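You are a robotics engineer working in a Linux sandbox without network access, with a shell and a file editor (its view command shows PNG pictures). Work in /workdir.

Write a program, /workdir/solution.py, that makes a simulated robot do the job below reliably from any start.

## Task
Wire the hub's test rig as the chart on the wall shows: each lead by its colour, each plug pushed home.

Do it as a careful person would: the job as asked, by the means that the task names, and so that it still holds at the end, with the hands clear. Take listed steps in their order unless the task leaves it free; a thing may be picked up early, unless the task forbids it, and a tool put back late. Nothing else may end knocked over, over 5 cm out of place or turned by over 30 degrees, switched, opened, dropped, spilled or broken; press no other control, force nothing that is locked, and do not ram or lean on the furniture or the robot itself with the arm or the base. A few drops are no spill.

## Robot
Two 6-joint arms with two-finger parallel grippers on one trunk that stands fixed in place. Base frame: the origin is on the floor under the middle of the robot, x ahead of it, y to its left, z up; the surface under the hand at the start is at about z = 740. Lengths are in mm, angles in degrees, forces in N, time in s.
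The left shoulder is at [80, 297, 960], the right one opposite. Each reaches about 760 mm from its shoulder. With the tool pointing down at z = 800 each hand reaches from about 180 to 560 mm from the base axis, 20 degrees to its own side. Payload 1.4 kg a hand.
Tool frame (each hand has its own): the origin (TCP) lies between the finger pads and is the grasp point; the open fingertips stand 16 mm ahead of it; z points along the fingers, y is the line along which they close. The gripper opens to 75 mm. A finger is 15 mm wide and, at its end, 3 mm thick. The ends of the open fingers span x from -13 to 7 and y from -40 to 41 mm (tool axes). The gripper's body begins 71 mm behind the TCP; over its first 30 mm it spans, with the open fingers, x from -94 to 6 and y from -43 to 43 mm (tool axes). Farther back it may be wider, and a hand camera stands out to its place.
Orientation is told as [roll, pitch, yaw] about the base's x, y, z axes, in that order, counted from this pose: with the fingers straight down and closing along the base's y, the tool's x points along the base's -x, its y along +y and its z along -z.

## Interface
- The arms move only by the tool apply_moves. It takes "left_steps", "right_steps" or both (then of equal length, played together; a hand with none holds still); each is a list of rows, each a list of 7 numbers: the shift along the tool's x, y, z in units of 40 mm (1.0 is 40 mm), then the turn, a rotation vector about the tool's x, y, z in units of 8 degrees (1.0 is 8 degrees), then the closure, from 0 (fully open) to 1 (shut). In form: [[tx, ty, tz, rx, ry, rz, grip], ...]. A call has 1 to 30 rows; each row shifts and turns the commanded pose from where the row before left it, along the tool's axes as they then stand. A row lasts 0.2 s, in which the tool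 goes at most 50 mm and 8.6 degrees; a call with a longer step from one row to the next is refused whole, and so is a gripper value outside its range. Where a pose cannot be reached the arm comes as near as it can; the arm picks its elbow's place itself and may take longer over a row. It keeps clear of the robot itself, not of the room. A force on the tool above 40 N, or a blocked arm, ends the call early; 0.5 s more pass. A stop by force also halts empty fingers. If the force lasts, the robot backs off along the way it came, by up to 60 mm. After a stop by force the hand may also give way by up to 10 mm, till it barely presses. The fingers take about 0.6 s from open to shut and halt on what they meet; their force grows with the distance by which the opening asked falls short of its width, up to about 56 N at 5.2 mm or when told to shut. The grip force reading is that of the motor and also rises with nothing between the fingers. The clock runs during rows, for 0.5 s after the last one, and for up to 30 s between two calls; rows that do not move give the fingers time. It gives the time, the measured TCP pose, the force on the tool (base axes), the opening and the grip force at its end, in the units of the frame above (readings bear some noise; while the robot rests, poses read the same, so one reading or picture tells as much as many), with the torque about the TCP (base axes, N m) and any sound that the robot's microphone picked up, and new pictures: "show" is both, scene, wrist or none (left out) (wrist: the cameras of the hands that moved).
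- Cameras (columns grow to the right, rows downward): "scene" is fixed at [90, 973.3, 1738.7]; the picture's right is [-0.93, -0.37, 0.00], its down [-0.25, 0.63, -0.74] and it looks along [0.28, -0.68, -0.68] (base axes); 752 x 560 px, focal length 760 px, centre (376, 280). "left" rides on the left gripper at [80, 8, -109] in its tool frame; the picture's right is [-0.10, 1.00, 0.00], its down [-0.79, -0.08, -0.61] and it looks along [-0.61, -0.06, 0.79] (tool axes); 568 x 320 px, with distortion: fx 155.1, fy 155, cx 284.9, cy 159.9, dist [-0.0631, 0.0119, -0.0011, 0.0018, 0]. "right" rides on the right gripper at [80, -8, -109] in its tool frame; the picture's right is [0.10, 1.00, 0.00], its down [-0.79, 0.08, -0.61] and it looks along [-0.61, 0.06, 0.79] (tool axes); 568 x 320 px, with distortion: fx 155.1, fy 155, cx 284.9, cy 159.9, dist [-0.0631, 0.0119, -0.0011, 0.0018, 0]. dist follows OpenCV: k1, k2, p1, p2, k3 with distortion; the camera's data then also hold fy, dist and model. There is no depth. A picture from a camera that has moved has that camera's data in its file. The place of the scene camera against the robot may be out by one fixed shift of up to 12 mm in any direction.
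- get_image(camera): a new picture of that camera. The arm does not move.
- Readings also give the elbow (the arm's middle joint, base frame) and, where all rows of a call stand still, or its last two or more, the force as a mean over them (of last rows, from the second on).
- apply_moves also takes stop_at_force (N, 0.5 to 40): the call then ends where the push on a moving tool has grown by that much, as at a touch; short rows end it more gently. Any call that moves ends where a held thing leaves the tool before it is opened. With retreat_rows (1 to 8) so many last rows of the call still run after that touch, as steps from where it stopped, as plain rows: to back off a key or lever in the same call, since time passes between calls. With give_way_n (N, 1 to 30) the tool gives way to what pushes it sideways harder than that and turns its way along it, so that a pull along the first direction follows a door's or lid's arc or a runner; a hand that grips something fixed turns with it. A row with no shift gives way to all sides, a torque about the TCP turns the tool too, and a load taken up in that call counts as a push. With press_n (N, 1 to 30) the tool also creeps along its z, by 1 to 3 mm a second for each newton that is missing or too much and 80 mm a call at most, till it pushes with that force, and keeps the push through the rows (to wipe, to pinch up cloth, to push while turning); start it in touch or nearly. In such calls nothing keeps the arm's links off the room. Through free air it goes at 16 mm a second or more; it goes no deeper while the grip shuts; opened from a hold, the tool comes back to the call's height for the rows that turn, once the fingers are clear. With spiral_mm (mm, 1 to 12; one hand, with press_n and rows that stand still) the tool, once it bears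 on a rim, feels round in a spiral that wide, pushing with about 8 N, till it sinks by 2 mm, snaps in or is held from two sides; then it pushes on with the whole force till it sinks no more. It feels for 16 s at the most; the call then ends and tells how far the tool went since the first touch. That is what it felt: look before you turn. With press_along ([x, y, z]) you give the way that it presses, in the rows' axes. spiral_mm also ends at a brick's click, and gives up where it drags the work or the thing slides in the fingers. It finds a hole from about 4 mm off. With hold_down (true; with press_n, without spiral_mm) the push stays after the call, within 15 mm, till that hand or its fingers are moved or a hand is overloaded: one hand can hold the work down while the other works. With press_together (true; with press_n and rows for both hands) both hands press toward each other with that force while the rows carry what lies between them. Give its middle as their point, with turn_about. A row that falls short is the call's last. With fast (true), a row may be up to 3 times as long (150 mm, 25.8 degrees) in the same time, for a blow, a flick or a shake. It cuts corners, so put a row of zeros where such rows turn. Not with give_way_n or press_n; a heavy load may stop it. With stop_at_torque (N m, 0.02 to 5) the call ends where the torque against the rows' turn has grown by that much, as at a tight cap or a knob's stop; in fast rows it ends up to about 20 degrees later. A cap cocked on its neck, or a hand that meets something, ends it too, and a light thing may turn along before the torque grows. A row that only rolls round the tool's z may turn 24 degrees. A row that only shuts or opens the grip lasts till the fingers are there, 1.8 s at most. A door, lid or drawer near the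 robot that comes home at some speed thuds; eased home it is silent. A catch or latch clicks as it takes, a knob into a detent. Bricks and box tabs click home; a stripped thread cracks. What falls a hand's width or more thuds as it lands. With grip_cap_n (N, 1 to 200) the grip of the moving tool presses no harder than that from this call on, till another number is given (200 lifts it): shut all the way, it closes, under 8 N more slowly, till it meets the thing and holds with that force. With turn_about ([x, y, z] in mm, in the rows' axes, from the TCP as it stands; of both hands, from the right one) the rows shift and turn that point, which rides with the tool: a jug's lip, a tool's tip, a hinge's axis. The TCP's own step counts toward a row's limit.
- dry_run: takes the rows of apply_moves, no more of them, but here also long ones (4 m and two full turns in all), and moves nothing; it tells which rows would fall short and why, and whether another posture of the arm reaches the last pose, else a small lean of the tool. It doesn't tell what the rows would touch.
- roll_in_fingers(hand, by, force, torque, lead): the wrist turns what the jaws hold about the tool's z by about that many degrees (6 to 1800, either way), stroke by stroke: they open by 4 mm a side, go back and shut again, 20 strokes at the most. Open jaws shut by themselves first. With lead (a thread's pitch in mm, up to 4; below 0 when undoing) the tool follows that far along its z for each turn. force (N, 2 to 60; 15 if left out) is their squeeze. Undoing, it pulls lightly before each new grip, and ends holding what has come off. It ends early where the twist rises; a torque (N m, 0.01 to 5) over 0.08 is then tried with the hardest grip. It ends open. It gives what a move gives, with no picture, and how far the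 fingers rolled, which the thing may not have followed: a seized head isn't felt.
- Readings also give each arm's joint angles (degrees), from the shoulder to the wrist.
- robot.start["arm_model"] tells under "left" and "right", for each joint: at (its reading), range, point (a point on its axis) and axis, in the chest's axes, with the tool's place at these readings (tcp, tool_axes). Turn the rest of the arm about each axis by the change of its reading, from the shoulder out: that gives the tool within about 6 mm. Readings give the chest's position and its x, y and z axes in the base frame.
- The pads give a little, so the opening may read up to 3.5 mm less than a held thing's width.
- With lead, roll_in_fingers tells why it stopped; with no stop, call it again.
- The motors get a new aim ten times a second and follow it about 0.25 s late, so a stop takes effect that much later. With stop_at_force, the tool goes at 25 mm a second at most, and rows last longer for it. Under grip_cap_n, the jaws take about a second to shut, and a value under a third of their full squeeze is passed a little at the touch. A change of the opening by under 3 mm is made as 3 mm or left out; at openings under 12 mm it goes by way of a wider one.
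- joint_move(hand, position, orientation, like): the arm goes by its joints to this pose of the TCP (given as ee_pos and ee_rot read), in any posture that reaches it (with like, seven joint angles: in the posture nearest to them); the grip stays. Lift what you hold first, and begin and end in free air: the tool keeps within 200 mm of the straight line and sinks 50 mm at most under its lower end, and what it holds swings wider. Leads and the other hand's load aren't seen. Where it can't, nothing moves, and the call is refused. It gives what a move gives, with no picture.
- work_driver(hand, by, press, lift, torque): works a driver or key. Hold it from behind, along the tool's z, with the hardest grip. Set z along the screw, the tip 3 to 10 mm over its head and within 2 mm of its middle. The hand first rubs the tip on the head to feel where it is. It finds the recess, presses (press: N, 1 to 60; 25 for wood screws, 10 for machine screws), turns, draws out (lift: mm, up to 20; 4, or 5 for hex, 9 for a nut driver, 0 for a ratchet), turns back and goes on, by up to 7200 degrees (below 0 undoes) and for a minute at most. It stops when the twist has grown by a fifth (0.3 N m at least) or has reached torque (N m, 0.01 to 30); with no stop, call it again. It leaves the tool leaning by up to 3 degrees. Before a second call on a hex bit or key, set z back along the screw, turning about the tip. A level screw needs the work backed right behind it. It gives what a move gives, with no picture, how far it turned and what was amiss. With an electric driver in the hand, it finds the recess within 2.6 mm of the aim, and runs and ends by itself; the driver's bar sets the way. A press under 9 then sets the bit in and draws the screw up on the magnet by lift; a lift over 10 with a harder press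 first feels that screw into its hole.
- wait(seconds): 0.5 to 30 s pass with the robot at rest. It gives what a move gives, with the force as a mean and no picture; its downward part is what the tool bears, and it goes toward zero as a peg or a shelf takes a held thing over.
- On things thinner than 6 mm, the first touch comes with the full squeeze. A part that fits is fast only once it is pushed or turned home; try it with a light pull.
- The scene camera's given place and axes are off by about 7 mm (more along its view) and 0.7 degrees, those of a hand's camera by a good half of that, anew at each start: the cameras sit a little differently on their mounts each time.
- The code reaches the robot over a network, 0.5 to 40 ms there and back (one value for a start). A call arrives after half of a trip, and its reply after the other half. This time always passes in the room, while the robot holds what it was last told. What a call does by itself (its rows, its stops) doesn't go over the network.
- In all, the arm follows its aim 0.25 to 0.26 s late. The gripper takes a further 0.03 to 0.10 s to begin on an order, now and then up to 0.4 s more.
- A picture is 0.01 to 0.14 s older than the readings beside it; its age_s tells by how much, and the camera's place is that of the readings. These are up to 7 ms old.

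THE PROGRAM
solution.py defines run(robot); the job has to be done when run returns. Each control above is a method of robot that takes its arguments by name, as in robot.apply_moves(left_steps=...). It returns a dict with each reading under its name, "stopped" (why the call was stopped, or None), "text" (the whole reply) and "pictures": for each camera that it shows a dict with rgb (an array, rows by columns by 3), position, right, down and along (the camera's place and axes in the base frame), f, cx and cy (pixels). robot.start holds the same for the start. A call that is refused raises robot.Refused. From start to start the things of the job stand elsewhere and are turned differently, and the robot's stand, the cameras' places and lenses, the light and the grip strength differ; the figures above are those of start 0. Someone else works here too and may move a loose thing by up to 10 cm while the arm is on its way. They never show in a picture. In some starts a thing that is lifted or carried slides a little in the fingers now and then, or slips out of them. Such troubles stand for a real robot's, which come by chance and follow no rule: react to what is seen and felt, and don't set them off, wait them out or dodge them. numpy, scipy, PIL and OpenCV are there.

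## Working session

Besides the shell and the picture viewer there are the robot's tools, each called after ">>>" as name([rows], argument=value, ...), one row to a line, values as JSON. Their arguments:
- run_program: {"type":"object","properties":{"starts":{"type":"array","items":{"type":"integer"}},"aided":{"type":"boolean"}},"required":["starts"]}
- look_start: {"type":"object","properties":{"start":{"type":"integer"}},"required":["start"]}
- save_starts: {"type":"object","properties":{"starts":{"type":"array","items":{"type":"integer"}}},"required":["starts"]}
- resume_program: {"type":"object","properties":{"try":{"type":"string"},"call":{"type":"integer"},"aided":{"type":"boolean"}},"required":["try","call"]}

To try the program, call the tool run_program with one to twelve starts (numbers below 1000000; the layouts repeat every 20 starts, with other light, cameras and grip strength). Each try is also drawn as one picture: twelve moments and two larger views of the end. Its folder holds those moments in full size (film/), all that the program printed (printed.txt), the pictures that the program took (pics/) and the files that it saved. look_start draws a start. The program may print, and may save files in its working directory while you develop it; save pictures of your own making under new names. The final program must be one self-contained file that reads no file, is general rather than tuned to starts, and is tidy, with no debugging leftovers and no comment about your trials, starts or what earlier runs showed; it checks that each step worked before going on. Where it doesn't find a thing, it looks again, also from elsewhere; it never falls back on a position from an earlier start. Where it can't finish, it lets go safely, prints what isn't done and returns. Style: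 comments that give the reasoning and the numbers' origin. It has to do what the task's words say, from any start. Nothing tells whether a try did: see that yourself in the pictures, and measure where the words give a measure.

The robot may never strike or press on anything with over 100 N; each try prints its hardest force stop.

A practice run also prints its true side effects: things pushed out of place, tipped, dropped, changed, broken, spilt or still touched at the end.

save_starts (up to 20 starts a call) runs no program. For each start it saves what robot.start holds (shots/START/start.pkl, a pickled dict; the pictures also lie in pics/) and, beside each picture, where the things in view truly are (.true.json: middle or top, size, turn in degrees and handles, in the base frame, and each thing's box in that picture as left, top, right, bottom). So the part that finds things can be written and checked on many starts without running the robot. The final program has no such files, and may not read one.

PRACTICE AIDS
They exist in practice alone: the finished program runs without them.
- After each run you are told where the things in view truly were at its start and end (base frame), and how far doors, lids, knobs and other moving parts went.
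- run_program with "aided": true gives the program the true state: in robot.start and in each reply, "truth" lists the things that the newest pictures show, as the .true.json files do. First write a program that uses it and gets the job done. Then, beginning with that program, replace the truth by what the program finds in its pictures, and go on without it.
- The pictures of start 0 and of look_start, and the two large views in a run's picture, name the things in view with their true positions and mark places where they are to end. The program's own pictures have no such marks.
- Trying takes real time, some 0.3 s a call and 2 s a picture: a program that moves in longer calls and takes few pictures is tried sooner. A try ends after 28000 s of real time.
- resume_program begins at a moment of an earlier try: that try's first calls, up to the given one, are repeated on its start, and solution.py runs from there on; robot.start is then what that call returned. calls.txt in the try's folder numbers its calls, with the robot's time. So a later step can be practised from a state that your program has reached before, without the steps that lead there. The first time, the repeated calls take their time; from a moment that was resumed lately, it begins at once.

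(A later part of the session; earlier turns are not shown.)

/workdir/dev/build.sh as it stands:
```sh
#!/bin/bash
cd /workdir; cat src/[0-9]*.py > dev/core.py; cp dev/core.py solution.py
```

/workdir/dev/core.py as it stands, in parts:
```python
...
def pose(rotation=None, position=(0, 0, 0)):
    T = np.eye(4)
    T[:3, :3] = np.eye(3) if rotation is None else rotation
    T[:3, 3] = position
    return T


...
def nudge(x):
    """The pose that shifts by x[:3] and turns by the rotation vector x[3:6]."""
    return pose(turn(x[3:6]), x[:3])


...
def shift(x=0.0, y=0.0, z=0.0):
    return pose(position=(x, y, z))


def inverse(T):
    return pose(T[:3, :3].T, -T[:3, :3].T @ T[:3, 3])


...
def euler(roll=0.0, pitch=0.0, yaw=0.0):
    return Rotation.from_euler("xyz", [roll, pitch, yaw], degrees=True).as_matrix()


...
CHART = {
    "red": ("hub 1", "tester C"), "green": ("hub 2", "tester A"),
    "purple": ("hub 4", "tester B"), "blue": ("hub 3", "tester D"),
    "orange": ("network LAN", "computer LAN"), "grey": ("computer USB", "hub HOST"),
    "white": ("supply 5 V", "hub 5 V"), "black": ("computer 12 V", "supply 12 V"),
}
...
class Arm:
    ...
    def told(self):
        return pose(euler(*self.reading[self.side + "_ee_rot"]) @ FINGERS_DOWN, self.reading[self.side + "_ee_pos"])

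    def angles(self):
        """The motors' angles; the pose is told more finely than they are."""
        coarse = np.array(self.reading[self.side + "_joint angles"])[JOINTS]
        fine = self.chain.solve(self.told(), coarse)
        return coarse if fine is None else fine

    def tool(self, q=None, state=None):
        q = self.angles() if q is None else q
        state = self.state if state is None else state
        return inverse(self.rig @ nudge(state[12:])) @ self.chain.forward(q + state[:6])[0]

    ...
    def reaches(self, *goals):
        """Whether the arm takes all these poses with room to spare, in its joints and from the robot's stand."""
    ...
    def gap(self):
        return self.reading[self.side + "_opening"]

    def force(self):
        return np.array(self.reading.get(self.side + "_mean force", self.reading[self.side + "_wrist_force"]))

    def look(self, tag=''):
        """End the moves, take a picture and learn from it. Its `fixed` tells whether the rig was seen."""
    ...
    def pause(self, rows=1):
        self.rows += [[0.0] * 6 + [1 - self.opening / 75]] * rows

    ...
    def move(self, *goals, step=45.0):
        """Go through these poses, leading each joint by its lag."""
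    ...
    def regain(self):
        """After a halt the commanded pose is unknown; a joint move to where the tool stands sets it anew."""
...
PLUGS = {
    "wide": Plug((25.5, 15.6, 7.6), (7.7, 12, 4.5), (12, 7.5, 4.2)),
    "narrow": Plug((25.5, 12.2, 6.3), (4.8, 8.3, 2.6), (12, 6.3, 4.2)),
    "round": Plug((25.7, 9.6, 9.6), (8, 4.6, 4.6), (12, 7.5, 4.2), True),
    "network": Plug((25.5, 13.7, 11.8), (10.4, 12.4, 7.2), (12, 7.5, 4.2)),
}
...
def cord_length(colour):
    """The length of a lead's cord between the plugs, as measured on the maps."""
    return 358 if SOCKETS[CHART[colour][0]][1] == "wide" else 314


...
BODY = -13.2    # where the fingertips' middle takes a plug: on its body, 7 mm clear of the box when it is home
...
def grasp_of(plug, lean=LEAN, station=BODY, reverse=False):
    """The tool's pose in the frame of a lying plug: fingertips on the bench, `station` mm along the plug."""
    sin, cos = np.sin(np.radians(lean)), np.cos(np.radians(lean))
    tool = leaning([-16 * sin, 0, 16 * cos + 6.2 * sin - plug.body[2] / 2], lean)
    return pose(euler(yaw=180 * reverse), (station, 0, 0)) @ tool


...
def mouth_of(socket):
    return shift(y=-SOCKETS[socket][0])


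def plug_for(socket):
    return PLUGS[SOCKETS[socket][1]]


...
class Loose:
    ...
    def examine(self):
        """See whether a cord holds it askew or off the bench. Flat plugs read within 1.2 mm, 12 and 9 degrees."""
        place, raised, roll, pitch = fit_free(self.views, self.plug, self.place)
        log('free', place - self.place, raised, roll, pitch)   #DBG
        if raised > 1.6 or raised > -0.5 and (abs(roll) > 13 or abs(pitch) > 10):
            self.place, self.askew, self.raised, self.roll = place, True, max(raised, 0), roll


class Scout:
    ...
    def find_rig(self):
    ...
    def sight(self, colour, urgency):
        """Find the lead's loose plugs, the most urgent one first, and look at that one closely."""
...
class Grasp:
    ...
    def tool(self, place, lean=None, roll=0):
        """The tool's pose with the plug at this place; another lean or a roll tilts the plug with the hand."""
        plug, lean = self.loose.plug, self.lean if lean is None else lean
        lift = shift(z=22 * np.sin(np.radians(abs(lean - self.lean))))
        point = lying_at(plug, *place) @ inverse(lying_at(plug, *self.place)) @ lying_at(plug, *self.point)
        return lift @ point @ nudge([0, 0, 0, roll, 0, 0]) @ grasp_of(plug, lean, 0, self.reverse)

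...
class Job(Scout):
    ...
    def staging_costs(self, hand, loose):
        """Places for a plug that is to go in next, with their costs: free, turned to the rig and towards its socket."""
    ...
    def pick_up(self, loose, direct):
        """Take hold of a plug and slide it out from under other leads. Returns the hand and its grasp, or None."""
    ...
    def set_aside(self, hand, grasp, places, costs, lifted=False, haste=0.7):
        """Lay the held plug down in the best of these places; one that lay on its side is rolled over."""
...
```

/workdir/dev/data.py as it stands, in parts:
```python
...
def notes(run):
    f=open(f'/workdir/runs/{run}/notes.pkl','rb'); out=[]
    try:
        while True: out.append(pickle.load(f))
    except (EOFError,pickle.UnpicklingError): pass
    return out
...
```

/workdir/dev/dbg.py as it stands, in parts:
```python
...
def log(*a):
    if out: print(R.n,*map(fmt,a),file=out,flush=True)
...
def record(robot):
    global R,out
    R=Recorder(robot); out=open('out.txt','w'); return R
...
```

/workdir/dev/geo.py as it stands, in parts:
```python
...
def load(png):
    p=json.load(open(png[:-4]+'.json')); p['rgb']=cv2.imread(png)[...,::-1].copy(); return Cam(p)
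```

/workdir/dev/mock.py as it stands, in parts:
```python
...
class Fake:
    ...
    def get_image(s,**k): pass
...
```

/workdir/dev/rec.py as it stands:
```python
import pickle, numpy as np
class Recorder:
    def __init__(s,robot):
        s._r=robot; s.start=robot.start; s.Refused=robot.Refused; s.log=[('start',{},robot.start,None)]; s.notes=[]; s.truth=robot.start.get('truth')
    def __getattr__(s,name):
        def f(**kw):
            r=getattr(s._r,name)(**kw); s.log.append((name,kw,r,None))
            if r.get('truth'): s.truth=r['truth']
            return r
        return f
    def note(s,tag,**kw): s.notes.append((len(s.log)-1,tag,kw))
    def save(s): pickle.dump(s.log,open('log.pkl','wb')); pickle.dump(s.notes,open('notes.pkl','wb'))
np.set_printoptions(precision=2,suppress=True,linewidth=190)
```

```bash
cd /workdir; grep -h "pop" runs/022*/out.txt | head; echo; grep -h -o "[a-z ,.;:]*snap[a-z ,.;:]*" runs/022*/out.txt | sort | uniq -c; echo; ls runs/022_start29; head -5 runs/022_start29/calls.txt; grep -c . runs/022_start29/calls.txt; grep -i -E "pop|snap|thud|click" runs/022_start29/calls.txt | head -30; cat dev/dist.py; cat dev/mock.py
```

```text
424 withdraw 11 [-2.69 -0.07 -2.57] 11.30 snappop
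454 withdraw 6 [8.68 3.24 3.47] 14.60 snappop
1028 withdraw 6 [4.35 3.91 2.23] 14.60 snappop
1152 withdraw 6 [6.21 4.36 0.7 ] 14.60 snappop
688 withdraw 6 [ 2.69 -1.96  0.43] 8.30 snappop

    205  snap
      5  snappop

calls.txt
film
film.png
notes.pkl
out.txt
pics
printed.txt
solution.py
1 3.6 s apply_moves
2 5.1 s apply_moves
3 5.2 s get_image
4 6.5 s apply_moves
5 6.5 s get_image
732
from data import *
import re,glob
col={s:c for c,ss in C.CHART.items() for s in ss}
NOM={'wide':527.4,'narrow':526,'round':528,'network':529.4}
for b in sys.argv[1].split(','):
  for d in sorted(glob.glob(f'/workdir/runs/{b}_start*')):
    run=d.split('/')[-1]; N=notes(run); L=open(d+'/out.txt').read().split('\n')
    ev=[(int(m[1]),m[2],m[3]) for l in L if (m:=re.match(r'(\d+) (DONE|PULL) (.*?) (\d+ \d+\.\d+|True.*)$',l))]
    y0=round((N[-1]['rig'][1,3]-37)/50)*50+37
    for n,w,sock in ev:
        if w!='DONE': continue
        end=min([k for k,w2,s2 in ev if s2==sock and k>n]+[9999]); kind=C.SOCKETS[sock][1]; y=y0-C.SOCKETS[sock][0]; out=[]; last=None; base=None
        for k in N:
            if not n<k['n']<end-4: continue
            T=[t for t in k['truth'] or [] if col[sock] in t['name'] and 'plug' in t['name'] and kind in t['name']]
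            if not T: continue
            t=min(T,key=lambda t:abs(t['centre'][1]-y)+abs(t['centre'][2]-788))
            if len(T)<(2 if kind in('round','network') else 1) and abs(t['centre'][1]-y)>10: continue
            x=t['centre'][0]; x=x-NOM[kind]+(50 if x<500 else 0); s=(round(x),round(t['centre'][1]-y),round(t['centre'][2]-788))
            bad=x<-1.2 or abs(s[1])>1 or abs(s[2])>1
            if bad and s!=last: out.append(f"{k['n']}{k['tag'][:4]}{s}".replace(' ',''))
            if not bad and last is not None: out.append(f"{k['n']}ok")
            last=s if bad else None
        if out: print(run,sock,n,*out[:7],'...',out[-1] if len(out)>7 else '')
# mock.py batch start seed : runs the job's logic against recorded pictures and an ideal arm, to catch errors
from data import *
import time, dbg, copy, random
class RR: n=0; truth=None
dbg.R=RR; dbg.out=open('/tmp/mock.txt','w')
batch,s=sys.argv[1:3]; run=f'{batch}_start{s}'; random.seed(int(sys.argv[3]))
start=pickle.load(open(f'/workdir/shots/{int(s)%20}/start.pkl','rb'))
class Fake:
    Refused=RuntimeError
    def __init__(s): s.start=start
    def get_image(s,**k): pass
V=views(run,['scan'],0,36); clock=[0]
def go(self,**o):
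    for r in self.rows: assert np.linalg.norm(r[:3])*40<=50 and np.linalg.norm(r[3:6])*8<=8.6 and 0<=r[6]<=1,r
    clock[0]+=0.2*len(self.rows)+0.5*bool(self.rows); self.rows=[]; RR.n+=1
    q=self.commanded(); T=self.chain.forward(q)[0]; r=dict(self.reading); sd=self.side
    r[sd+'_ee_pos']=T[:3,3].tolist(); r[sd+'_ee_rot']=C.Rotation.from_matrix(T[:3,:3]@C.FINGERS_DOWN).as_euler('xyz',degrees=True).tolist()
    j=np.zeros(7); j[C.JOINTS]=q; r[sd+'_joint angles']=j.tolist(); r[sd+'_opening']=max(self.opening,self.width); r['time']=clock[0]
    self.reading=r; self.bound_for=q
    if random.random()<0.3: self.heard+='snap'
    return True
def look(self,tag=''):
    self.go(); v=copy.copy(min(V,key=lambda v:np.linalg.norm(v.tool[:3,3]-self.tool()[:3,3])+(80 if v.tool[0,3]<-120 else 0)))
    if tag not in('hover','search','inspect'): v.tool=self.tool(); v.T=v.tool@self.mount()
    return v
take=C.Hand.take
def take2(self,goal,opening,*a,**k):
    self.width=0; v=take(self,goal,opening,*a,**k)
    w=opening-(9 if len(a)>2 or len(a)==1 else 12); self.width=(w-0.9 if w>5 else 1)+(3 if random.random()<0.2 else 0); self.go(); return v
C.Hand.go=go; C.Hand.look=look; C.Hand.take=take2; C.Hand.width=0
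pi=C.Hand.plug_in
def plug_in(self,plug,held,mouth):
    pi(self,plug,held,mouth); return self.push_home(plug,held,mouth) and random.random()<0.9
C.Hand.plug_in=plug_in
J=C.Job(Fake())
for h in (J.left,J.right):
    k=[v for v in V if v.side==h.side][-1]; h.state=k.state.copy(); h.rig=k.rig@C.inverse(C.nudge(k.state[12:]))
B=C.Bench().add(V)
def survey():
    for colour,sockets in C.CHART.items():
        J.expected[colour]=[np.array([-100.0,C.mouth_of(n)[1,3],0]) for n in sockets]
        J.expected[colour]=J.spots(B,colour) or J.expected[colour]
J.survey=survey; J.find_rig=lambda:True; C.TIME_LIMIT=int(sys.argv[4]); C.FORCE+=['purple','white','red','orange']
import cProfile,pstats
t=time.time(); cProfile.run('J.work(); J.finish()','/tmp/prof'); print('cpu',time.time()-t,'clock',clock)
pstats.Stats('/tmp/prof').sort_stats('cumtime').print_stats(8)
```

```bash
cd /workdir/dev; python3 dist.py 020,021,022 | cut -c1-250; grep -B8 -A3 AGAIN ../runs/022_start32/out.txt ../runs/022_start38/out.txt | cut -c1-260
```

```text
020_start0 computer USB 550 681down(0,0,-2) 685ok ... 
020_start11 supply 5 V 856 886push(0,0,-2) ... 
020_start18 supply 5 V 703 705hove(-3,-1,1) 732hove(-3,-1,0) 915shut(-3,0,0) 917ok 920push(-3,0,1) 922ok ... 
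020_start7 computer 12 V 621 639lay(-1,-5,-1) 642hove(-2,-1,-1) ... 
020_start9 network LAN 442 896stan(18,-17,-38) 898stan(20,-15,-39) 903touc(-28,-18,-39) 905back(-29,-17,-39) 913touc(-27,-20,-39) 915back(-28,-19,-39) 922touc(-25,-22,-39) ... 963insp(-9,-5,-42)
020_start9 computer LAN 476 478hove(-1,0,1) 578stan(-1,0,0) 876down(-2,0,0) 880shut(-2,0,-1) 882far(-2,-4,0) 886stan(-2,-5,0) 888stan(-27,-13,-23) ... 963insp(4,14,-37)
020_start9 computer USB 586 884stan(0,0,-2) 886stan(0,0,-3) 888stan(0,0,-2) 896ok ... 
020_start9 computer 12 V 849 867lay(-1,-2,-1) 870ok 896stan(-1,-3,-1) 898stan(-1,-2,-1) 903touc(-1,-3,-1) 905back(-1,-2,-1) 913touc(-1,-3,-1) ... 963ok
021_start0 network LAN 57 173down(0,1,-3) 175down(-1,1,-3) 177shut(-1,1,-1) 243pull(-1,1,0) ... 
021_start0 computer USB 116 331down(0,0,-2) 335ok 354down(0,0,-2) 360ok ... 
021_start13 computer LAN 139 319down(0,0,-2) 321down(0,1,-3) 323shut(-1,1,-1) 336down(0,1,-2) 340hove(-1,1,-1) 348down(0,1,-2) 352ok ... 
021_start18 computer 12 V 214 257down(-1,0,-4) 261hove(-2,-1,-1) 273lay(-2,-1,1) 375lay(-2,-1,0) ... 
021_start8 computer USB 301 309down(0,0,-2) 311ok ... 
022_start28 tester C 99 351down(-1,6,0) ... 
022_start29 hub HOST 458 531abov(0,0,-2) 533down(0,0,-5) 537hove(0,2,-1) ... 
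022_start29 hub 5 V 519 549lay(-1,3,1) 552hove(-2,1,0) ... 
022_start33 computer USB 422 654down(0,0,-2) 658ok ... 
022_start33 computer 12 V 605 645lay(-1,2,0) 648ok 654down(-1,1,-3) 658ok 664down(-1,0,-4) 668shut(-1,0,-3) 670ok ... 681down(-1,1,-5)
../runs/022_start32/out.txt-648 INSPECT hub HOST [0.02 0.08 0.19] [-0.61 -0.05 -0.54  0.36  0.71  0.35] ((wide (527.00 155.00 789.00) 0.00 88) (narrow (526.00 -45.00 788.00) 0.00 90))
../runs/022_start32/out.txt-648 INSPECT hub 5 V [ 0.07 -0.12] [-3.4  -0.52  1.   -0.03 -3.89 -0.98] ((round (528.00 51.00 788.00) 0.00 90) (round (528.00 -15.00 788.00) 0.00 90))
../runs/022_start32/out.txt-648 INSPECT supply 5 V [-0.13 -0.28 -0.25] [-4.66 -0.13  1.1  -0.44 -3.17  0.22] ((round (528.00 51.00 788.00) 0.00 90) (round (528.00 -15.00 788.00) 0.00 90))
../runs/022_start32/out.txt-648 INSPECT supply 12 V [0.46 0.48] [ 0.35 -0.06  0.22 -0.63 -0.57  0.3 ] ((round (528.00 191.00 788.00) -6.00 91) (round (528.00 91.00 788.00) 180.00 90))
../runs/022_start32/out.txt-648 INSPECT computer 12 V [-0.15 -0.2  -0.23] [ 4.01  0.11  0.67 -0.06 -0.51 -0.07] ((round (528.00 191.00 788.00) -6.00 91) (round (528.00 91.00 788.00) 180.00 90))
../runs/022_start32/out.txt-653 down [-0.09  0.39 -0.02] [ 0.03 -3.21 -2.33] [-1.7  0.6  2.7]
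../runs/022_start32/out.txt-656 halt left (stopped in row 10 (left hand): the force on the tool passed its limit at 40 N (the readings are from after the stop); the commanded pose is now the measured one)
../runs/022_start32/out.txt-658 push [ 3.63  0.15 -0.12] rot [0.84 1.83 0.01] F [-1.5  1.3 -0.4] 8.50 
../runs/022_start32/out.txt:658 AGAIN supply 5 V True 8.50
../runs/022_start32/out.txt-658 END 16 759.10
--
../runs/022_start38/out.txt-592 INSPECT computer USB [0.04 0.07] [-1.52  0.05  0.66  0.07 -1.54  0.29] ((wide (528.00 305.00 788.00) 0.00 90) (narrow (526.00 105.00 788.00) 0.00 90))
../runs/022_start38/out.txt-592 INSPECT hub 5 V [-0.17 -0.09] [-3.46  0.13  1.4   0.26 -3.65  0.46] ((round (528.00 201.00 788.00) 0.00 91) (round (528.00 135.00 788.00) 0.00 90))
../runs/022_start38/out.txt-592 INSPECT supply 5 V [-0.14 -0.3  -0.26] [-5.52 -0.1   0.95  0.27 -4.84 -0.66] ((round (528.00 201.00 788.00) 0.00 91) (round (528.00 135.00 788.00) 0.00 90))
../runs/022_start38/out.txt-592 INSPECT computer 12 V [-0.18 -0.17] [ 3.49  0.14  0.35 -0.01 -0.77  0.99] ((round (528.00 341.00 787.00) 192.00 92) (round (528.00 241.00 788.00) 180.00 90))
../runs/022_start38/out.txt-592 INSPECT supply 12 V [0.45 0.48] [ 0.22 -0.12  0.09 -0.21  0.25  0.28] ((round (528.00 341.00 787.00) 192.00 92) (round (528.00 241.00 788.00) 180.00 90))
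../runs/022_start38/out.txt-597 down [0.32 0.47 0.02] [ 0.13 -1.7   0.08] [ 1.  -0.7  0.5]
../runs/022_start38/out.txt-600 halt left (stopped in row 12 (left hand): the arm was blocked; the commanded pose is now the measured one)
../runs/022_start38/out.txt-602 push [2.77 0.03 0.16] rot [0.39 2.61 0.05] F [ 2.3 -0.4 -2.2] 8.60 
../runs/022_start38/out.txt:602 AGAIN supply 5 V True 8.60
../runs/022_start38/out.txt-602 END 16 694.80
```

```bash
cd /workdir; cat dev/exp.py | head -60; cat dev/data.py; cat dev/full.py; sed -n 355,385p runs/022_start31/calls.txt; grep -n "^3[5-7][0-9] " runs/022_start31/out.txt | cut -c1-250
```

```text
from core import *
from rec import Recorder
import sys
def setup(robot):
    R=Recorder(robot); F=RigFinder(); v=View(robot.start['pictures']['scene']); rig=F.discover(v,v.told)
    rig=shift(rig[0,3],rig[1,3],788)
    A={h:Arm(R,h,F,rig) for h in ('left','right')}
    return R,F,A,rig
def look(R,a,tag):
    v=a.look(); R.note(tag,side=a.side,T=v.T,tool=v.tool,fixed=v.fixed,n=getattr(v,'landmarks',0),state=a.state.copy(),gap=v.gap,mount=a.mount(),rig=a.rig@nudge(a.state[12:]),truth=R.truth); return v
def park(a,rig):
    s=1 if a.side=='left' else -1
    a.move(inverse(rig)@leaning([300,s*480,1000],10,s*30))
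def survey(R,a):
    ss=(200,330,100,20) if a.side=='left' else (400,300,520,620)
    G=[]
    for op,P in ((75,zip(ss,(-140,-110,-110,-140),(120,80,130,70),(25,35,15,35),(0,-15,10,0))),(20,zip(ss[2::-1],(-110,-110,-140),(130,80,120),(15,35,25),(10,-15,0)))):
        a.grip(op); g=[]
        for s,x,z,l,yw in P:
            a.move(leaning([x,-s,z],l,yw)); g.append(look(R,a,'survey'))
        G.append(g)
    print('fingers',a.find_fingers(G),a.state)
def true_plugs(R,a,rig=None):
    rig=a.rig@nudge(a.state[12:]) if rig is None else rig
    return [(t['name'],np.array(t['centre'])-rig[:3,3],t['yaw']+90) for t in R.truth if 'plug' in t['name']]
import copy
def truth_plug(R,a,name,k=0):
    t=[t for t in R.truth if t['name']==name][k]; kind=name.split()[1]; pl=PLUGS[kind]
    rig=a.rig@nudge(a.state[12:])
    T=pose(euler(0,0,t['yaw']+90),np.array(t['centre'])-rig[:3,3])@shift(t['size'][2]/2-pl.tip[0]); T[2,3]=BENCH+pl.body[2]/2
    return pl,T
def inhand(v):
    w=copy.copy(v); w.T=inverse(v.tool)@v.T; w.tool=np.eye(4); return w
def tp(R,name): return [(t['centre'],t['yaw']+90,t.get('tilt')) for t in R.truth if t['name']==name]
def rep(a,tag):
    r=a.reading; print(tag,'t',r['time'],'tool',nudge_of(a.tool()@inverse(leaning([0,0,0],40))),'cmd-told',a.command[:3,3]-a.told()[:3,3],'F',a.force(),'gap',a.gap(),r[a.side+'_grip_force'],r['stopped'],[ (k,r[k]) for k in r if 'sound' in k])
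K=np.radians([80,80,80,10,10,10])*1000   # N mm / deg
def jac(a,q,point):
    "d(point in rig frame)/dq, mm per degree; point in tool frame"
    return np.transpose([(carry(a.tool(q+0.01*e),point)-carry(a.tool(q),point))/0.01 for e in np.eye(6)])
def lead(a,q,point,F): return jac(a,q,point).T@np.array(F,float)*180/np.pi/K
def felt(a,point):
    q=a.angles(); d=a.chain.solve(a.command,q)-q; A=jac(a,q,point).T*180/np.pi/K[:,None]
    return np.linalg.lstsq(A/a.LAG[:,None],d/a.LAG,rcond=None)[0]
def resync(a,goal=None):
    g=a.told() if goal is None else a.chain.forward(a.angles_for(goal))[0]
    a.reading=a.robot.joint_move(hand=a.side,position=g[:3,3].tolist(),orientation=Rotation.from_matrix(g[:3,:3]@FINGERS_DOWN).as_euler('xyz',degrees=True).tolist(),like=a.reading[a.side+'_joint angles']); a.command=g
def lying(pl,T,sz=.3):
    return lambda X:np.r_[(X[:2,3]-T[:2,3])/10,(X[2,3]-BENCH-pl.body[2]/2)/sz*3,X[2,0]/np.radians(.3),X[2,1]/np.radians(.3),(heading(inverse(T)@X))/10]
def odd(a): return [l for l in a.reading['text'].split('\n') if not l.startswith(('left_','right_','chest','time','left j','right j','stops so'))]
def pick(R,a,name,k,lean=40,back=25):
    pl,T=truth_plug(R,a,name,k); T[:2,3]+=(a.rig@nudge(a.state[12:]))[:2,3]-R.rigtrue; print(name,nudge_of(T),tp(R,name))
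    hold=leaning([-back,0,17.2-pl.body[2]/2],lean)
    a.grip(pl.body[1]+14); V=[]
    for dy in (40,-40):
        a.move(leaning([min(T[0,3]+50,-50),T[1,3]+dy,20],25)); V.append(look(R,a,'hover'))
    T,cov,P=fit_plug(V,pl,T,lying(pl,T),12); print('fit',nudge_of(T),np.sqrt(cov.diagonal()))
    T=pose(euler(0,0,heading(T)),[T[0,3],T[1,3],BENCH+pl.body[2]/2])
    a.move(T@shift(z=25)@hold); V.append(look(R,a,'above'))
    a.settle(T@shift(z=8)@hold,1,2); V.append(look(R,a,'above'))
import sys,pickle,json,glob,os; sys.path.insert(0,'/workdir/dev')
import numpy as np, cv2
import core as C
np.set_printoptions(precision=2,suppress=True,linewidth=190)
def notes(run):
    f=open(f'/workdir/runs/{run}/notes.pkl','rb'); out=[]
    try:
        while True: out.append(pickle.load(f))
    except (EOFError,pickle.UnpicklingError): pass
    return out
def files(run): return sorted((f for f in glob.glob(f'/workdir/runs/{run}/pics/*.png') if 'scene' not in f and int(os.path.basename(f).split('_')[0])>0),key=lambda f:int(os.path.basename(f).split('_')[0]))
def views(run,tags=None,lo=0,hi=1e9):
    N=notes(run); Fs=files(run); out=[]
    for k,f in zip(N,Fs):
        if (tags is None or k['tag'] in tags) and lo<=k['n']<=hi:
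            p=json.load(open(f[:-3]+'json')); p['rgb']=cv2.imread(f)[...,::-1]
            v=C.View(p); v.__dict__.update(k); out.append(v)
    return out
def save(name,rgb): cv2.imwrite('/workdir/dev/'+name+'.png',np.clip(rgb,0,255).astype(np.uint8)[...,::-1])
def crop(v,P,w=84,h=56,sc=3.4,img=None):
    u=v.project(P); return cv2.resize(cv2.getRectSubPix(v.rgb if img is None else img,(w,h),tuple(map(float,u)))[::-1,::-1],None,fx=sc,fy=sc,interpolation=cv2.INTER_CUBIC)
def grid(ims,cols):
    ims=list(ims)
    while len(ims)%cols: ims.append(0*ims[0])
    return np.vstack([np.hstack(ims[i:i+cols]) for i in range(0,len(ims),cols)])
def label(im,t):
    im=np.ascontiguousarray(np.clip(im,0,255).astype(np.uint8)); cv2.putText(im,t,(3,12),0,0.42,(255,255,0),1); return im
from data import *
# full.py batch scale cols start:n[:tag] ... : whole hand pictures, upright
sc=float(sys.argv[2]); ims=[]
for a in sys.argv[4:]:
    s,n,*t=a.split(':'); run=f'{sys.argv[1]}_start{s}'
    if '-' in n: V=views(run,t[0].split(',') if t else None,*map(int,n.split('-')))
    else: V=views(run,t[0].split(',') if t else None,int(n),int(n)+30)[:1]
    ims+=[label(cv2.resize(np.clip(v.rgb*150/np.percentile(v.grey,80),0,255)[::-1,::-1][70:,70:-70],None,fx=sc,fy=sc,interpolation=cv2.INTER_CUBIC),f'{s}:{v.n} {v.tag}') for v in V]
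save('a',grid(ims,int(sys.argv[3])))
355 432.2 s apply_moves
356 432.2 s get_image
357 435.1 s apply_moves
358 435.1 s get_image
359 438.1 s apply_moves
360 438.1 s get_image
361 441.3 s apply_moves
362 441.4 s get_image
363 443.2 s apply_moves
364 443.2 s get_image
365 446.9 s apply_moves
366 446.9 s get_image
367 449.7 s apply_moves
368 449.7 s get_image
369 451.9 s apply_moves
370 455.1 s apply_moves
371 456.0 s apply_moves
372 456.0 s get_image
373 458.9 s apply_moves
374 458.9 s get_image
375 460.1 s apply_moves
376 464.0 s apply_moves
377 464.1 s get_image
378 466.0 s apply_moves
379 466.0 s get_image
380 469.5 s apply_moves
381 469.5 s get_image
382 472.1 s apply_moves
383 472.1 s get_image
384 474.5 s apply_moves
385 477.5 s apply_moves
194:350 miss [0.43 0.24]
195:350 pull [ 0.  -0.1  0. ]
196:352 touch [-0.89  0.08  0.91] rot [-0.64  3.22 -0.06] F [-0.4  0.9  0.8] 14.60 
197:354 probe [0.95 0.56 0.81] rot [-0.6   2.95 -0.09] F [-4.1 -2.7  4.5] 14.60 
198:356 push [2.95 0.51 0.49] rot [-0.39  1.89 -0.13] F [-5.3 -1.9  4.7] 14.60 
199:358 push [7.7  0.46 0.13] rot [ 0.09 -5.14 -0.46] F [-0.9  1.2  3.1] 14.60 snap
200:360 last [7.72 0.49 0.12] rot [-0.34 -4.46 -0.38] F [-3.  -1.5 -1.1] 14.60 snap
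201:360 DONE hub 2 3 438.10
202:364 spots green ((0.96 [-109. -554.   35.]))
203:364 spots blue ((0.99 [ -75. -675.  -16.]) (0.99 [ -86. -712.  -15.]))
204:364 spots white ((0.91 [ -68. -316.   -5.]) (0.89 [ -57. -275.   -2.]))
205:364 SIGHT tester A (([-113.31 -552.61   40.08] 9.74 5)) truth ((wide (478.00 -105.00 788.00) 0.00 90) (narrow (368.00 -277.00 747.00) 36.00 90))
206:364 free [ 2.03 -2.58 -3.72] -0.08 -22.23 2.85
207:364 GRASP right (-13.20 40.00 False) 0.20 askew
208:368 down [-0.06  0.32 -0.06] [-2.1   0.99 -1.07] [-0.8 -0.2  6.4]
209:369 light 6.50
210:372 shut True 5.90 0.63
211:372 ASIDE [ -95. -581.   20.] True True
212:379 spots green ((0.97 [ -97. -568.   29.]) (0.08 [-100. -375. -166.]))
213:379 spots blue ((0.99 [ -76. -675.  -16.]) (0.99 [ -86. -713.  -15.]))
214:379 spots white ((0.88 [ -58. -275.   -4.]) (0.83 [ -68. -314.   -4.]) (0.15 [ -34. -607.  -46.]))
215:379 SIGHT tester A (([-100.52 -566.28   33.44] 9.36 5)) truth ((wide (478.00 -105.00 788.00) 0.00 90) (narrow (380.00 -289.00 747.00) 30.00 90))
216:379 free [ 1.72 -2.31 -2.79] -0.25 -20.09 1.40
217:379 GRASP right (-13.20 40.00 False) 0.23 askew
```

>>> save_starts(starts=[31])

```text
shots/31: start.pkl, pics/000_scene.true.json, pics/000_right.true.json, pics/000_left.true.json
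```

```bash
cd /workdir/dev; python3 full.py 022 1.3 3 31:360-364:hover 31:372-372 31:374-379 31:390-394:hover 31:940-943:hover 31:1008-1012:hover
```

```text
(no output)
```

View /workdir/dev/a.png

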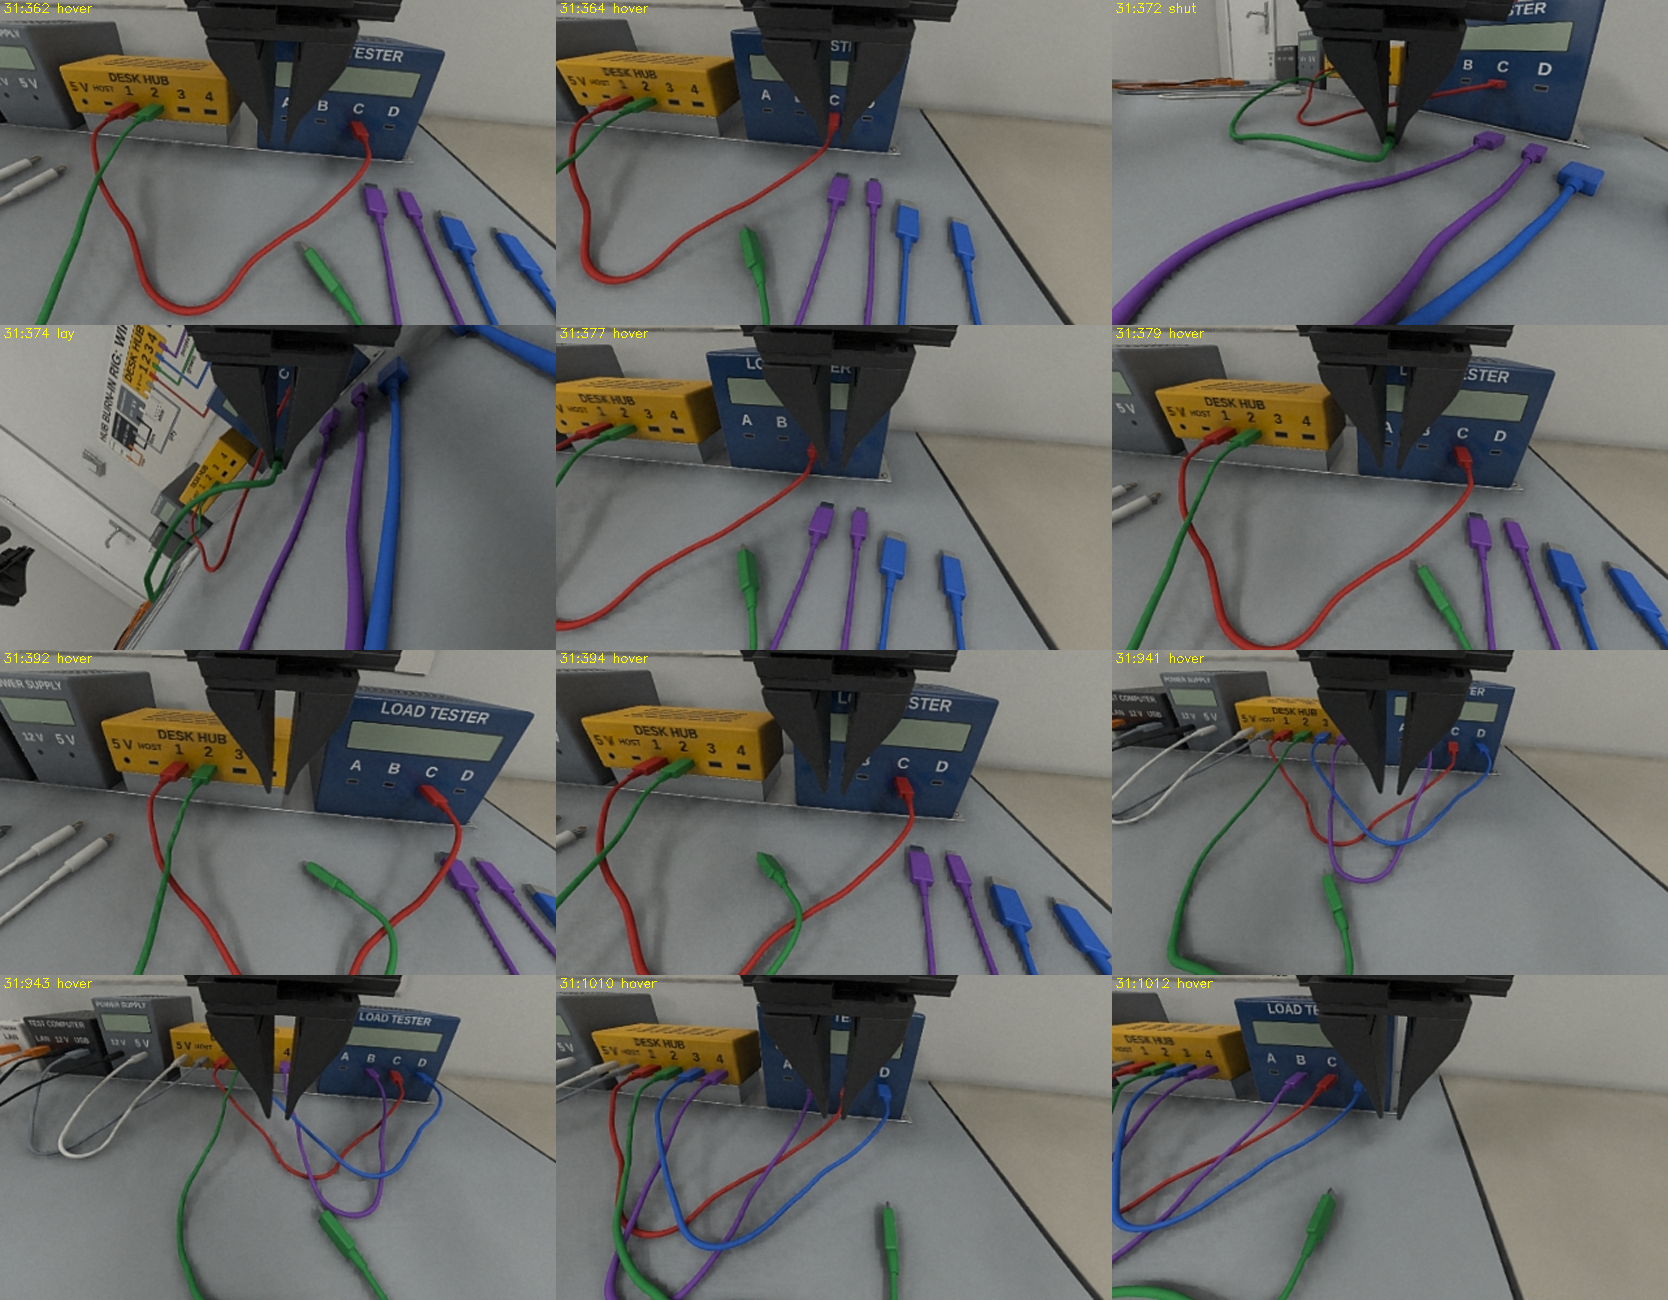

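```bash
cd /workdir; python3 - <<'E'
import cv2,numpy as np
ims=[cv2.imread(f'shots/{k}/pics/000_scene.png') for k in (0,3,11,14)]
cv2.imwrite('dev/a.png',np.vstack([np.hstack(ims[:2]),np.hstack(ims[2:])]))
E
cat dev/reach2.py | head -30
```

```text
import sys,pickle; sys.path.insert(0,'/workdir/dev')
from core import *
class R: pass
for st in (0,8,7,9,3):
    r=R(); r.start=pickle.load(open(f'shots/{st}/start.pkl','rb'))
    job=Job(r); ok=job.find_rig()
    print(st, ok, job.left.rig[:3,3].round())
    for name,hand in (('L',job.left),('R',job.right)):
      for y in ((-30,-150,-300) if name=='L' else (-350,-500,-650)):
        out=[]
        for x,lean in ((-90,25),(-90,-5),(-155,40),(-200,10),(-230,-5)):
            row=''
            for z in (60,180,290,380,430):
                g=hand.aloft(leaning([x,y,0],lean),z)
                row+= '-' if g is None else str(int(round(np.linalg.norm(turn_of(g@inverse(leaning([x,y,0],lean))))/15)))
            out.append(row)
        print(' ',name,y,out)
```

View /workdir/dev/a.png

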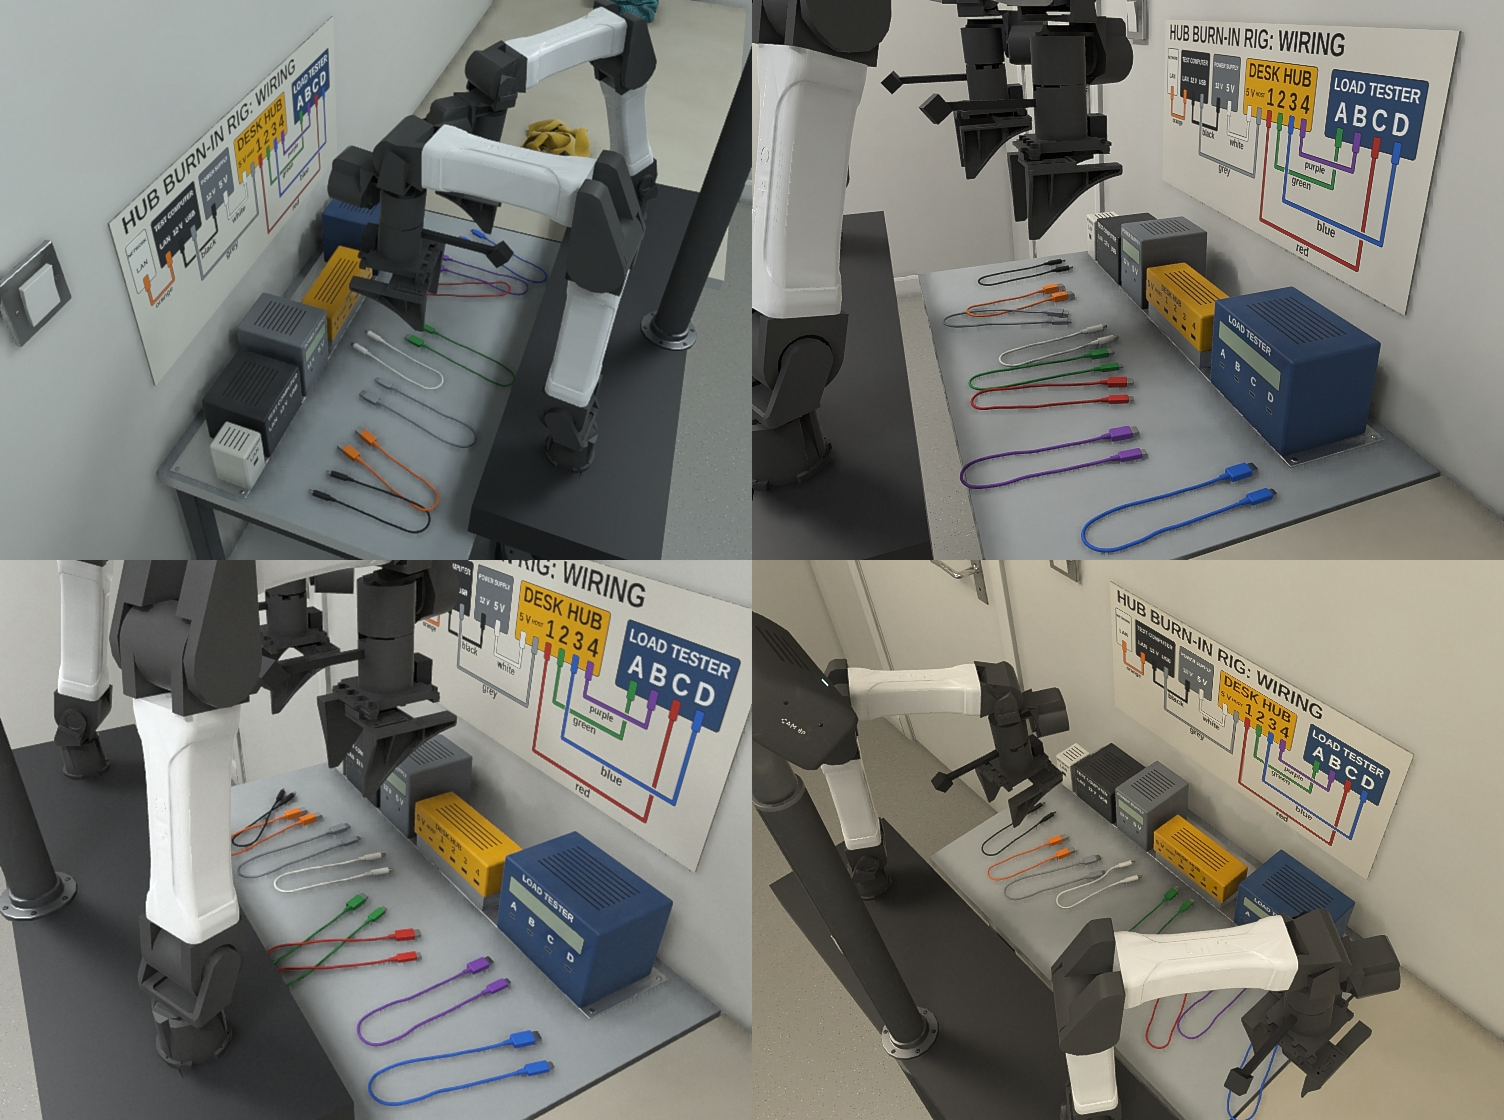

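```bash
cd /workdir; cat > dev/reach3.py <<'E'
import sys,pickle; sys.path.insert(0,'/workdir/dev')
from core import *
class R: pass
for st in (11,0,3,7):
    r=R(); r.start=pickle.load(open(f'shots/{st}/start.pkl','rb'))
    job=Job(r); ok=job.find_rig()
    print(st, ok, job.left.rig[:3,3].round())
    for name,hand,side,ss in (('L',job.left,1,(0,132,332,422)),('R',job.right,-1,(132,332,392,533,641))):
      for s in ss:
        out=[]
        for lean in (40,25):
          for z in (25,):
            row=''
            for roll in range(-90,91,15):
                T=pose(euler(roll,0,side*90),(-80,-s+side*368,z))@grasp_of(PLUGS['narrow'],lean)
                row+='#' if hand.reaches(T) else '.'
            out.append(row)
        print(' ',name,s,out)
E
python3 dev/reach3.py
```

```text
11 True [480. 277. 787.]
  L 0 ['..#######....', '.#######.....']
  L 132 ['...######....', '..#######....']
  L 332 ['..#..###.....', '...#####.....']
  L 422 ['.............', '......##.....']
  R 132 ['.............', '.....##......']
  R 332 ['....######...', '.....######..']
  R 392 ['....######...', '....#######..']
  R 533 ['....#######..', '.....#######.']
  R 641 ['.....#######.', '......######.']
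0 True [502. 434. 787.]
  L 0 ['#######......', '######.......']
  L 132 ['..#######....', '.#######.....']
  L 332 ['..#######....', '..######.....']
  L 422 ['..######.....', '..######.....']
  R 132 ['.............', '.............']
  R 332 ['.............', '.....######..']
  R 392 ['.....######..', '.....######..']
  R 533 ['....#######..', '.....######..']
  R 641 ['....#######..', '.....######..']
3 True [539. 319. 787.]
  L 0 ['.#######.....', '.######......']
  L 132 ['..######.....', '..######.....']
  L 332 ['..######.....', '..######.....']
  L 422 ['.#...........', '..######.....']
  R 132 ['.............', '...........#.']
  R 332 ['.....######..', '.....######..']
  R 392 ['.....######..', '.....######..']
  R 533 ['.....######..', '.....######..']
  R 641 ['.....#######.', '......######.']
7 True [534. 237. 787.]
  L 0 ['..######.....', '.#######.....']
  L 132 ['..######.....', '..######.....']
  L 332 ['.#....#......', '..######.....']
  L 422 ['.............', '.#...........']
  R 132 ['...........#.', '.....######..']
  R 332 ['.....######..', '.....######..']
  R 392 ['.....######..', '.....######..']
  R 533 ['.....#######.', '......######.']
  R 641 ['......#######', '.......######']
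```

```bash
cd /workdir; bash dev/build.sh; cat > dev/res_tail.py <<'E'


import pickle
def wring(J, hand, grasp, roll, extra):
    loose = grasp.loose
    (other,) = J.seated.intersection(CHART[loose.colour])
    side = 1 if hand is J.left else -1
    y = mouth_of(other)[1, 3] + side * (cord_length(loose.colour) + extra)
    def at(x, y, z, yaw, r): return pose(euler(r, 0, yaw), (x, y, z)) @ inverse(grasp.held)
    mid = at(-140, (y + loose.place[1]) / 2, 0, side * 40, roll / 2)
    hand.move(shift(z=30) @ hand.tool(hand.bound_for), mid, at(-90, y - side * 50, 20, side * 85, roll), step=30)
    for d in (30, 15, 0):
        hand.move(at(-80, y - side * d, 20, side * 90, roll), step=10)
        hand.pause(3)
        hand.look('taut')
        log('taut', d, hand.force(), (hand.command - hand.told())[:3, 3], hand.gap(), hand.heard)
    J.robot.get_image(camera='scene')
    hand.move(at(-90, y - side * 50, 10, side * 80, roll), at(-130, (y + loose.place[1]) / 2, -10, side * 40, roll), step=25)
    hand.look('taut')
    J.robot.get_image(camera='scene')

def run(robot):
    now = robot.start
    robot = record(robot)
    robot.start = pickle.load(open('/workdir/shots/31/start.pkl', 'rb'))
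    J = Job(robot)
    f = open('/workdir/runs/022_start31/notes.pkl', 'rb'); N = []
    while not N or N[-1]['n'] < 364: N.append(pickle.load(f))
    for h in (J.left, J.right):
        k = [k for k in N if k['side'] == h.side][-1]
        h.state = k['state'].copy(); h.rig = k['rig'] @ inverse(nudge(k['state'][12:]))
        h.doubt = np.diag(np.r_[[0.3] * 6, [0.3] * 3, [0.1] * 3, [1] * 3, [0.1] * 3] ** 2)
        h.reading = now; h.last_look = h.bound_for = h.angles(); h.command = h.told(); h.opening = 10
    J.right.regain()
    J.seated = {"hub 1", "tester C", "hub 2"}
    J.expected = {c: [] for c in CHART}; J.expected['green'] = [np.array([-113., -553, 40])]
    for roll, extra in PLAN:
        plugs = J.sight('green', lambda l: 0)
        taken = J.pick_up(plugs[0], True)
        if not taken: continue
        hand, grasp = taken
        if plugs[0].plug is plug_for('tester A'):
            log('FLAT'); break
        if grasp.station == BODY:
            wring(J, hand, grasp, roll, extra)
            J.rolls = (-roll, roll)
        J.set_aside(hand, grasp, *J.staging_costs(hand, plugs[0]))
    J.sight('green', lambda l: 0)[0].examine()
    log('END')
PLAN = [(55, 10), (55, 30), (55, 45)]
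E
cat dev/core.py dev/res_tail.py > solution.py
```

```text
(no output)
```

>>> resume_program(try="022_start31", call=363, aided=true)

```text
start 31: the program ran to its end; ended at 528 s after 67 calls; force stops 0; side effects: rig green lead b is still touched; picture: runs/024_start31/film.png
truly, at the start (base frame, mm): black test lead middle [293.0, 185.0, 744.0]; black round plug middle [360.0, 253.0, 745.0], turned 141.0 degrees; black round plug middle [367.0, 235.0, 746.0], turned 117.0 degrees; orange test lead middle [271.0, 156.0, 743.0]; orange network plug middle [357.0, 184.0, 746.0], turned -89.0 degrees; orange network plug middle [373.0, 156.0, 746.0], turned -84.0 degrees; grey test lead middle [297.0, 80.0, 742.0]; grey wide plug middle [404.0, 106.0, 744.0], turned -87.0 degrees; grey narrow plug middle [405.0, 66.0, 743.0], turned -87.0 degrees; white test lead middle [322.0, 9.0, 742.0]; white round plug middle [418.0, 9.0, 745.0], turned -102.0 degrees; white round plug middle [409.0, -30.0, 745.0], turned -102.0 degrees; green test lead middle [250.0, -135.0, 743.0]; green wide plug middle [344.0, -77.0, 744.0], turned -69.0 degrees; green narrow plug middle [357.0, -114.0, 743.0], turned -69.0 degrees; red test lead middle [261.0, -150.0, 744.0]
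truly, at the end (base frame, mm): black test lead middle [293.0, 185.0, 744.0]; black round plug middle [360.0, 253.0, 745.0], turned 141.0 degrees; black round plug middle [367.0, 235.0, 746.0], turned 117.0 degrees; orange test lead middle [271.0, 156.0, 743.0]; orange network plug middle [357.0, 184.0, 746.0], turned -89.0 degrees; orange network plug middle [373.0, 156.0, 746.0], turned -84.0 degrees; grey test lead middle [297.0, 80.0, 742.0]; grey wide plug middle [404.0, 106.0, 744.0], turned -87.0 degrees; grey narrow plug middle [405.0, 66.0, 743.0], turned -87.0 degrees; white test lead middle [322.0, 9.0, 742.0]; white round plug middle [418.0, 9.0, 745.0], turned -102.0 degrees; white round plug middle [409.0, -30.0, 745.0], turned -102.0 degrees; green test lead middle [383.0, -166.0, 800.0]; green wide plug middle [477.0, -106.0, 788.0], turned -88.0 degrees; green narrow plug middle [439.0, -189.0, 802.0], turned 91.0 degrees; red test lead middle [393.0, -196.0, 765.0]
```

```bash
cd /workdir; ls runs | tail -3; cut -c1-230 runs/024_start31/out.txt | grep -v spots; cat runs/024_start31/printed.txt; ls runs/024_start31/pics | tr '\n' ' '
```

```text
022_start36
022_start38
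024_start31
5 SIGHT tester A (([-113.59 -552.75   39.95] 9.41 5)) truth ((wide (478.00 -105.00 788.00) 0.00 90) (narrow (368.00 -277.00 747.00) 36.00 90))
5 free [ 2.   -2.23 -2.89] -0.10 -21.82 1.62
5 GRASP right (-13.20 40.00 False) 0.19 askew
9 down [-0.16 -0.2  -0.32] [-1.89  1.79 -0.93] [-0.8  1.   4.1]
10 light 6.50
13 shut True 5.90 -0.09
15 taut 30 [-1.    0.82 -4.65] [ 2.57 -3.66  4.03] 5.90 
17 taut 15 [-0.87  1.68  3.11] [ 1.54 -0.86 -0.62] 5.90 
19 taut 0 [-1.    2.    1.94] [ 2.28 -2.61  0.85] 5.90 
21 halt right (right hand out of reach, approached as far as the arm can: row 5 (row 5: joint 4 at its end (1 is at the shoulder); short by 5.0 mm and 4.0 degrees))
24 ASIDE [-110. -569.   20.] True True
31 SIGHT tester A (([-110.12 -562.76   13.88] 7.28 5)) truth ((wide (478.00 -105.00 788.00) 0.00 90) (narrow (367.00 -280.00 746.00) 7.00 90))
31 free [ 0.2  -0.09 -0.2 ] -0.70 -0.37 0.26
31 GRASP right (-13.20 40.00 False) 0.15 
35 down [ 0.27  0.08 -0.16] [-0.61 -0.71 -0.62] [-3.6  0.5  9.4]
37 shut True 5.90 -0.54
39 taut 30 [-1.    0.47 -3.79] [ 1.39 -5.21  3.4 ] 5.90 
41 taut 15 [-0.75  1.87  3.18] [ 1.22 -3.64  0.48] 5.90 
43 taut 0 [-0.78  3.1   0.64] [-0.98 -8.28  0.08] 5.90 
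45 halt right (right hand out of reach, approached as far as the arm can: row 6 (row 6: joint 4 at its end (1 is at the shoulder); short by 13.0 mm and 8.0 degrees))
48 ASIDE [ -65.   -509.     13.88] False True
55 SIGHT tester A (([ -88.48 -509.47   48.62] 10.95 6)) truth ((wide (477.00 -106.00 788.00) 2.00 90) (narrow (392.00 -233.00 746.00) 224.00 80))
55 free [-1.01  0.06 -0.87] 2.62 -3.00 5.57
55 GRASP right (-13.20 40.00 False) 0.19 askew
59 down [0.21 0.48 0.24] [-0.41 -1.6  -1.89] [-0.1  0.4  1.7]
60 light 12.10
63 shut True 11.20 -0.27
63 FLAT
67 SIGHT tester A (([-112.14 -480.94 -135.77] 11.22 27)) truth ((wide (477.00 -106.00 788.00) 2.00 90) (narrow (439.00 -189.00 802.00) 181.00 71))
67 free [4.82 0.02 9.88] -5.45 5.20 37.04
67 END
409_right.json 409_right.png 411_right.json 411_right.png 413_right.json 413_right.png 415_right.json 415_right.png 419_right.json 419_right.png 422_right.json 422_right.png 424_right.json 424_right.png 426_right.json 426_right.png 427_scene.json 427_scene.png 430_right.json 430_right.png 431_scene.json 431_scene.png 433_right.json 433_right.png 436_right.json 436_right.png 438_right.json 438_right.png 440_right.json 440_right.png 442_right.json 442_right.png 444_right.json 444_right.png 446_right.json 446_right.png 448_right.json 448_right.png 451_right.json 451_right.png 452_scene.json 452_scene.png 455_right.json 455_right.png 456_scene.json 456_scene.png 458_right.json 458_right.png 461_right.json 461_right.png 463_right.json 463_right.png 465_right.json 465_right.png 467_right.json 467_right.png 471_right.json 471_right.png 473_right.json 473_right.png 476_right.json 476_right.png 
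```

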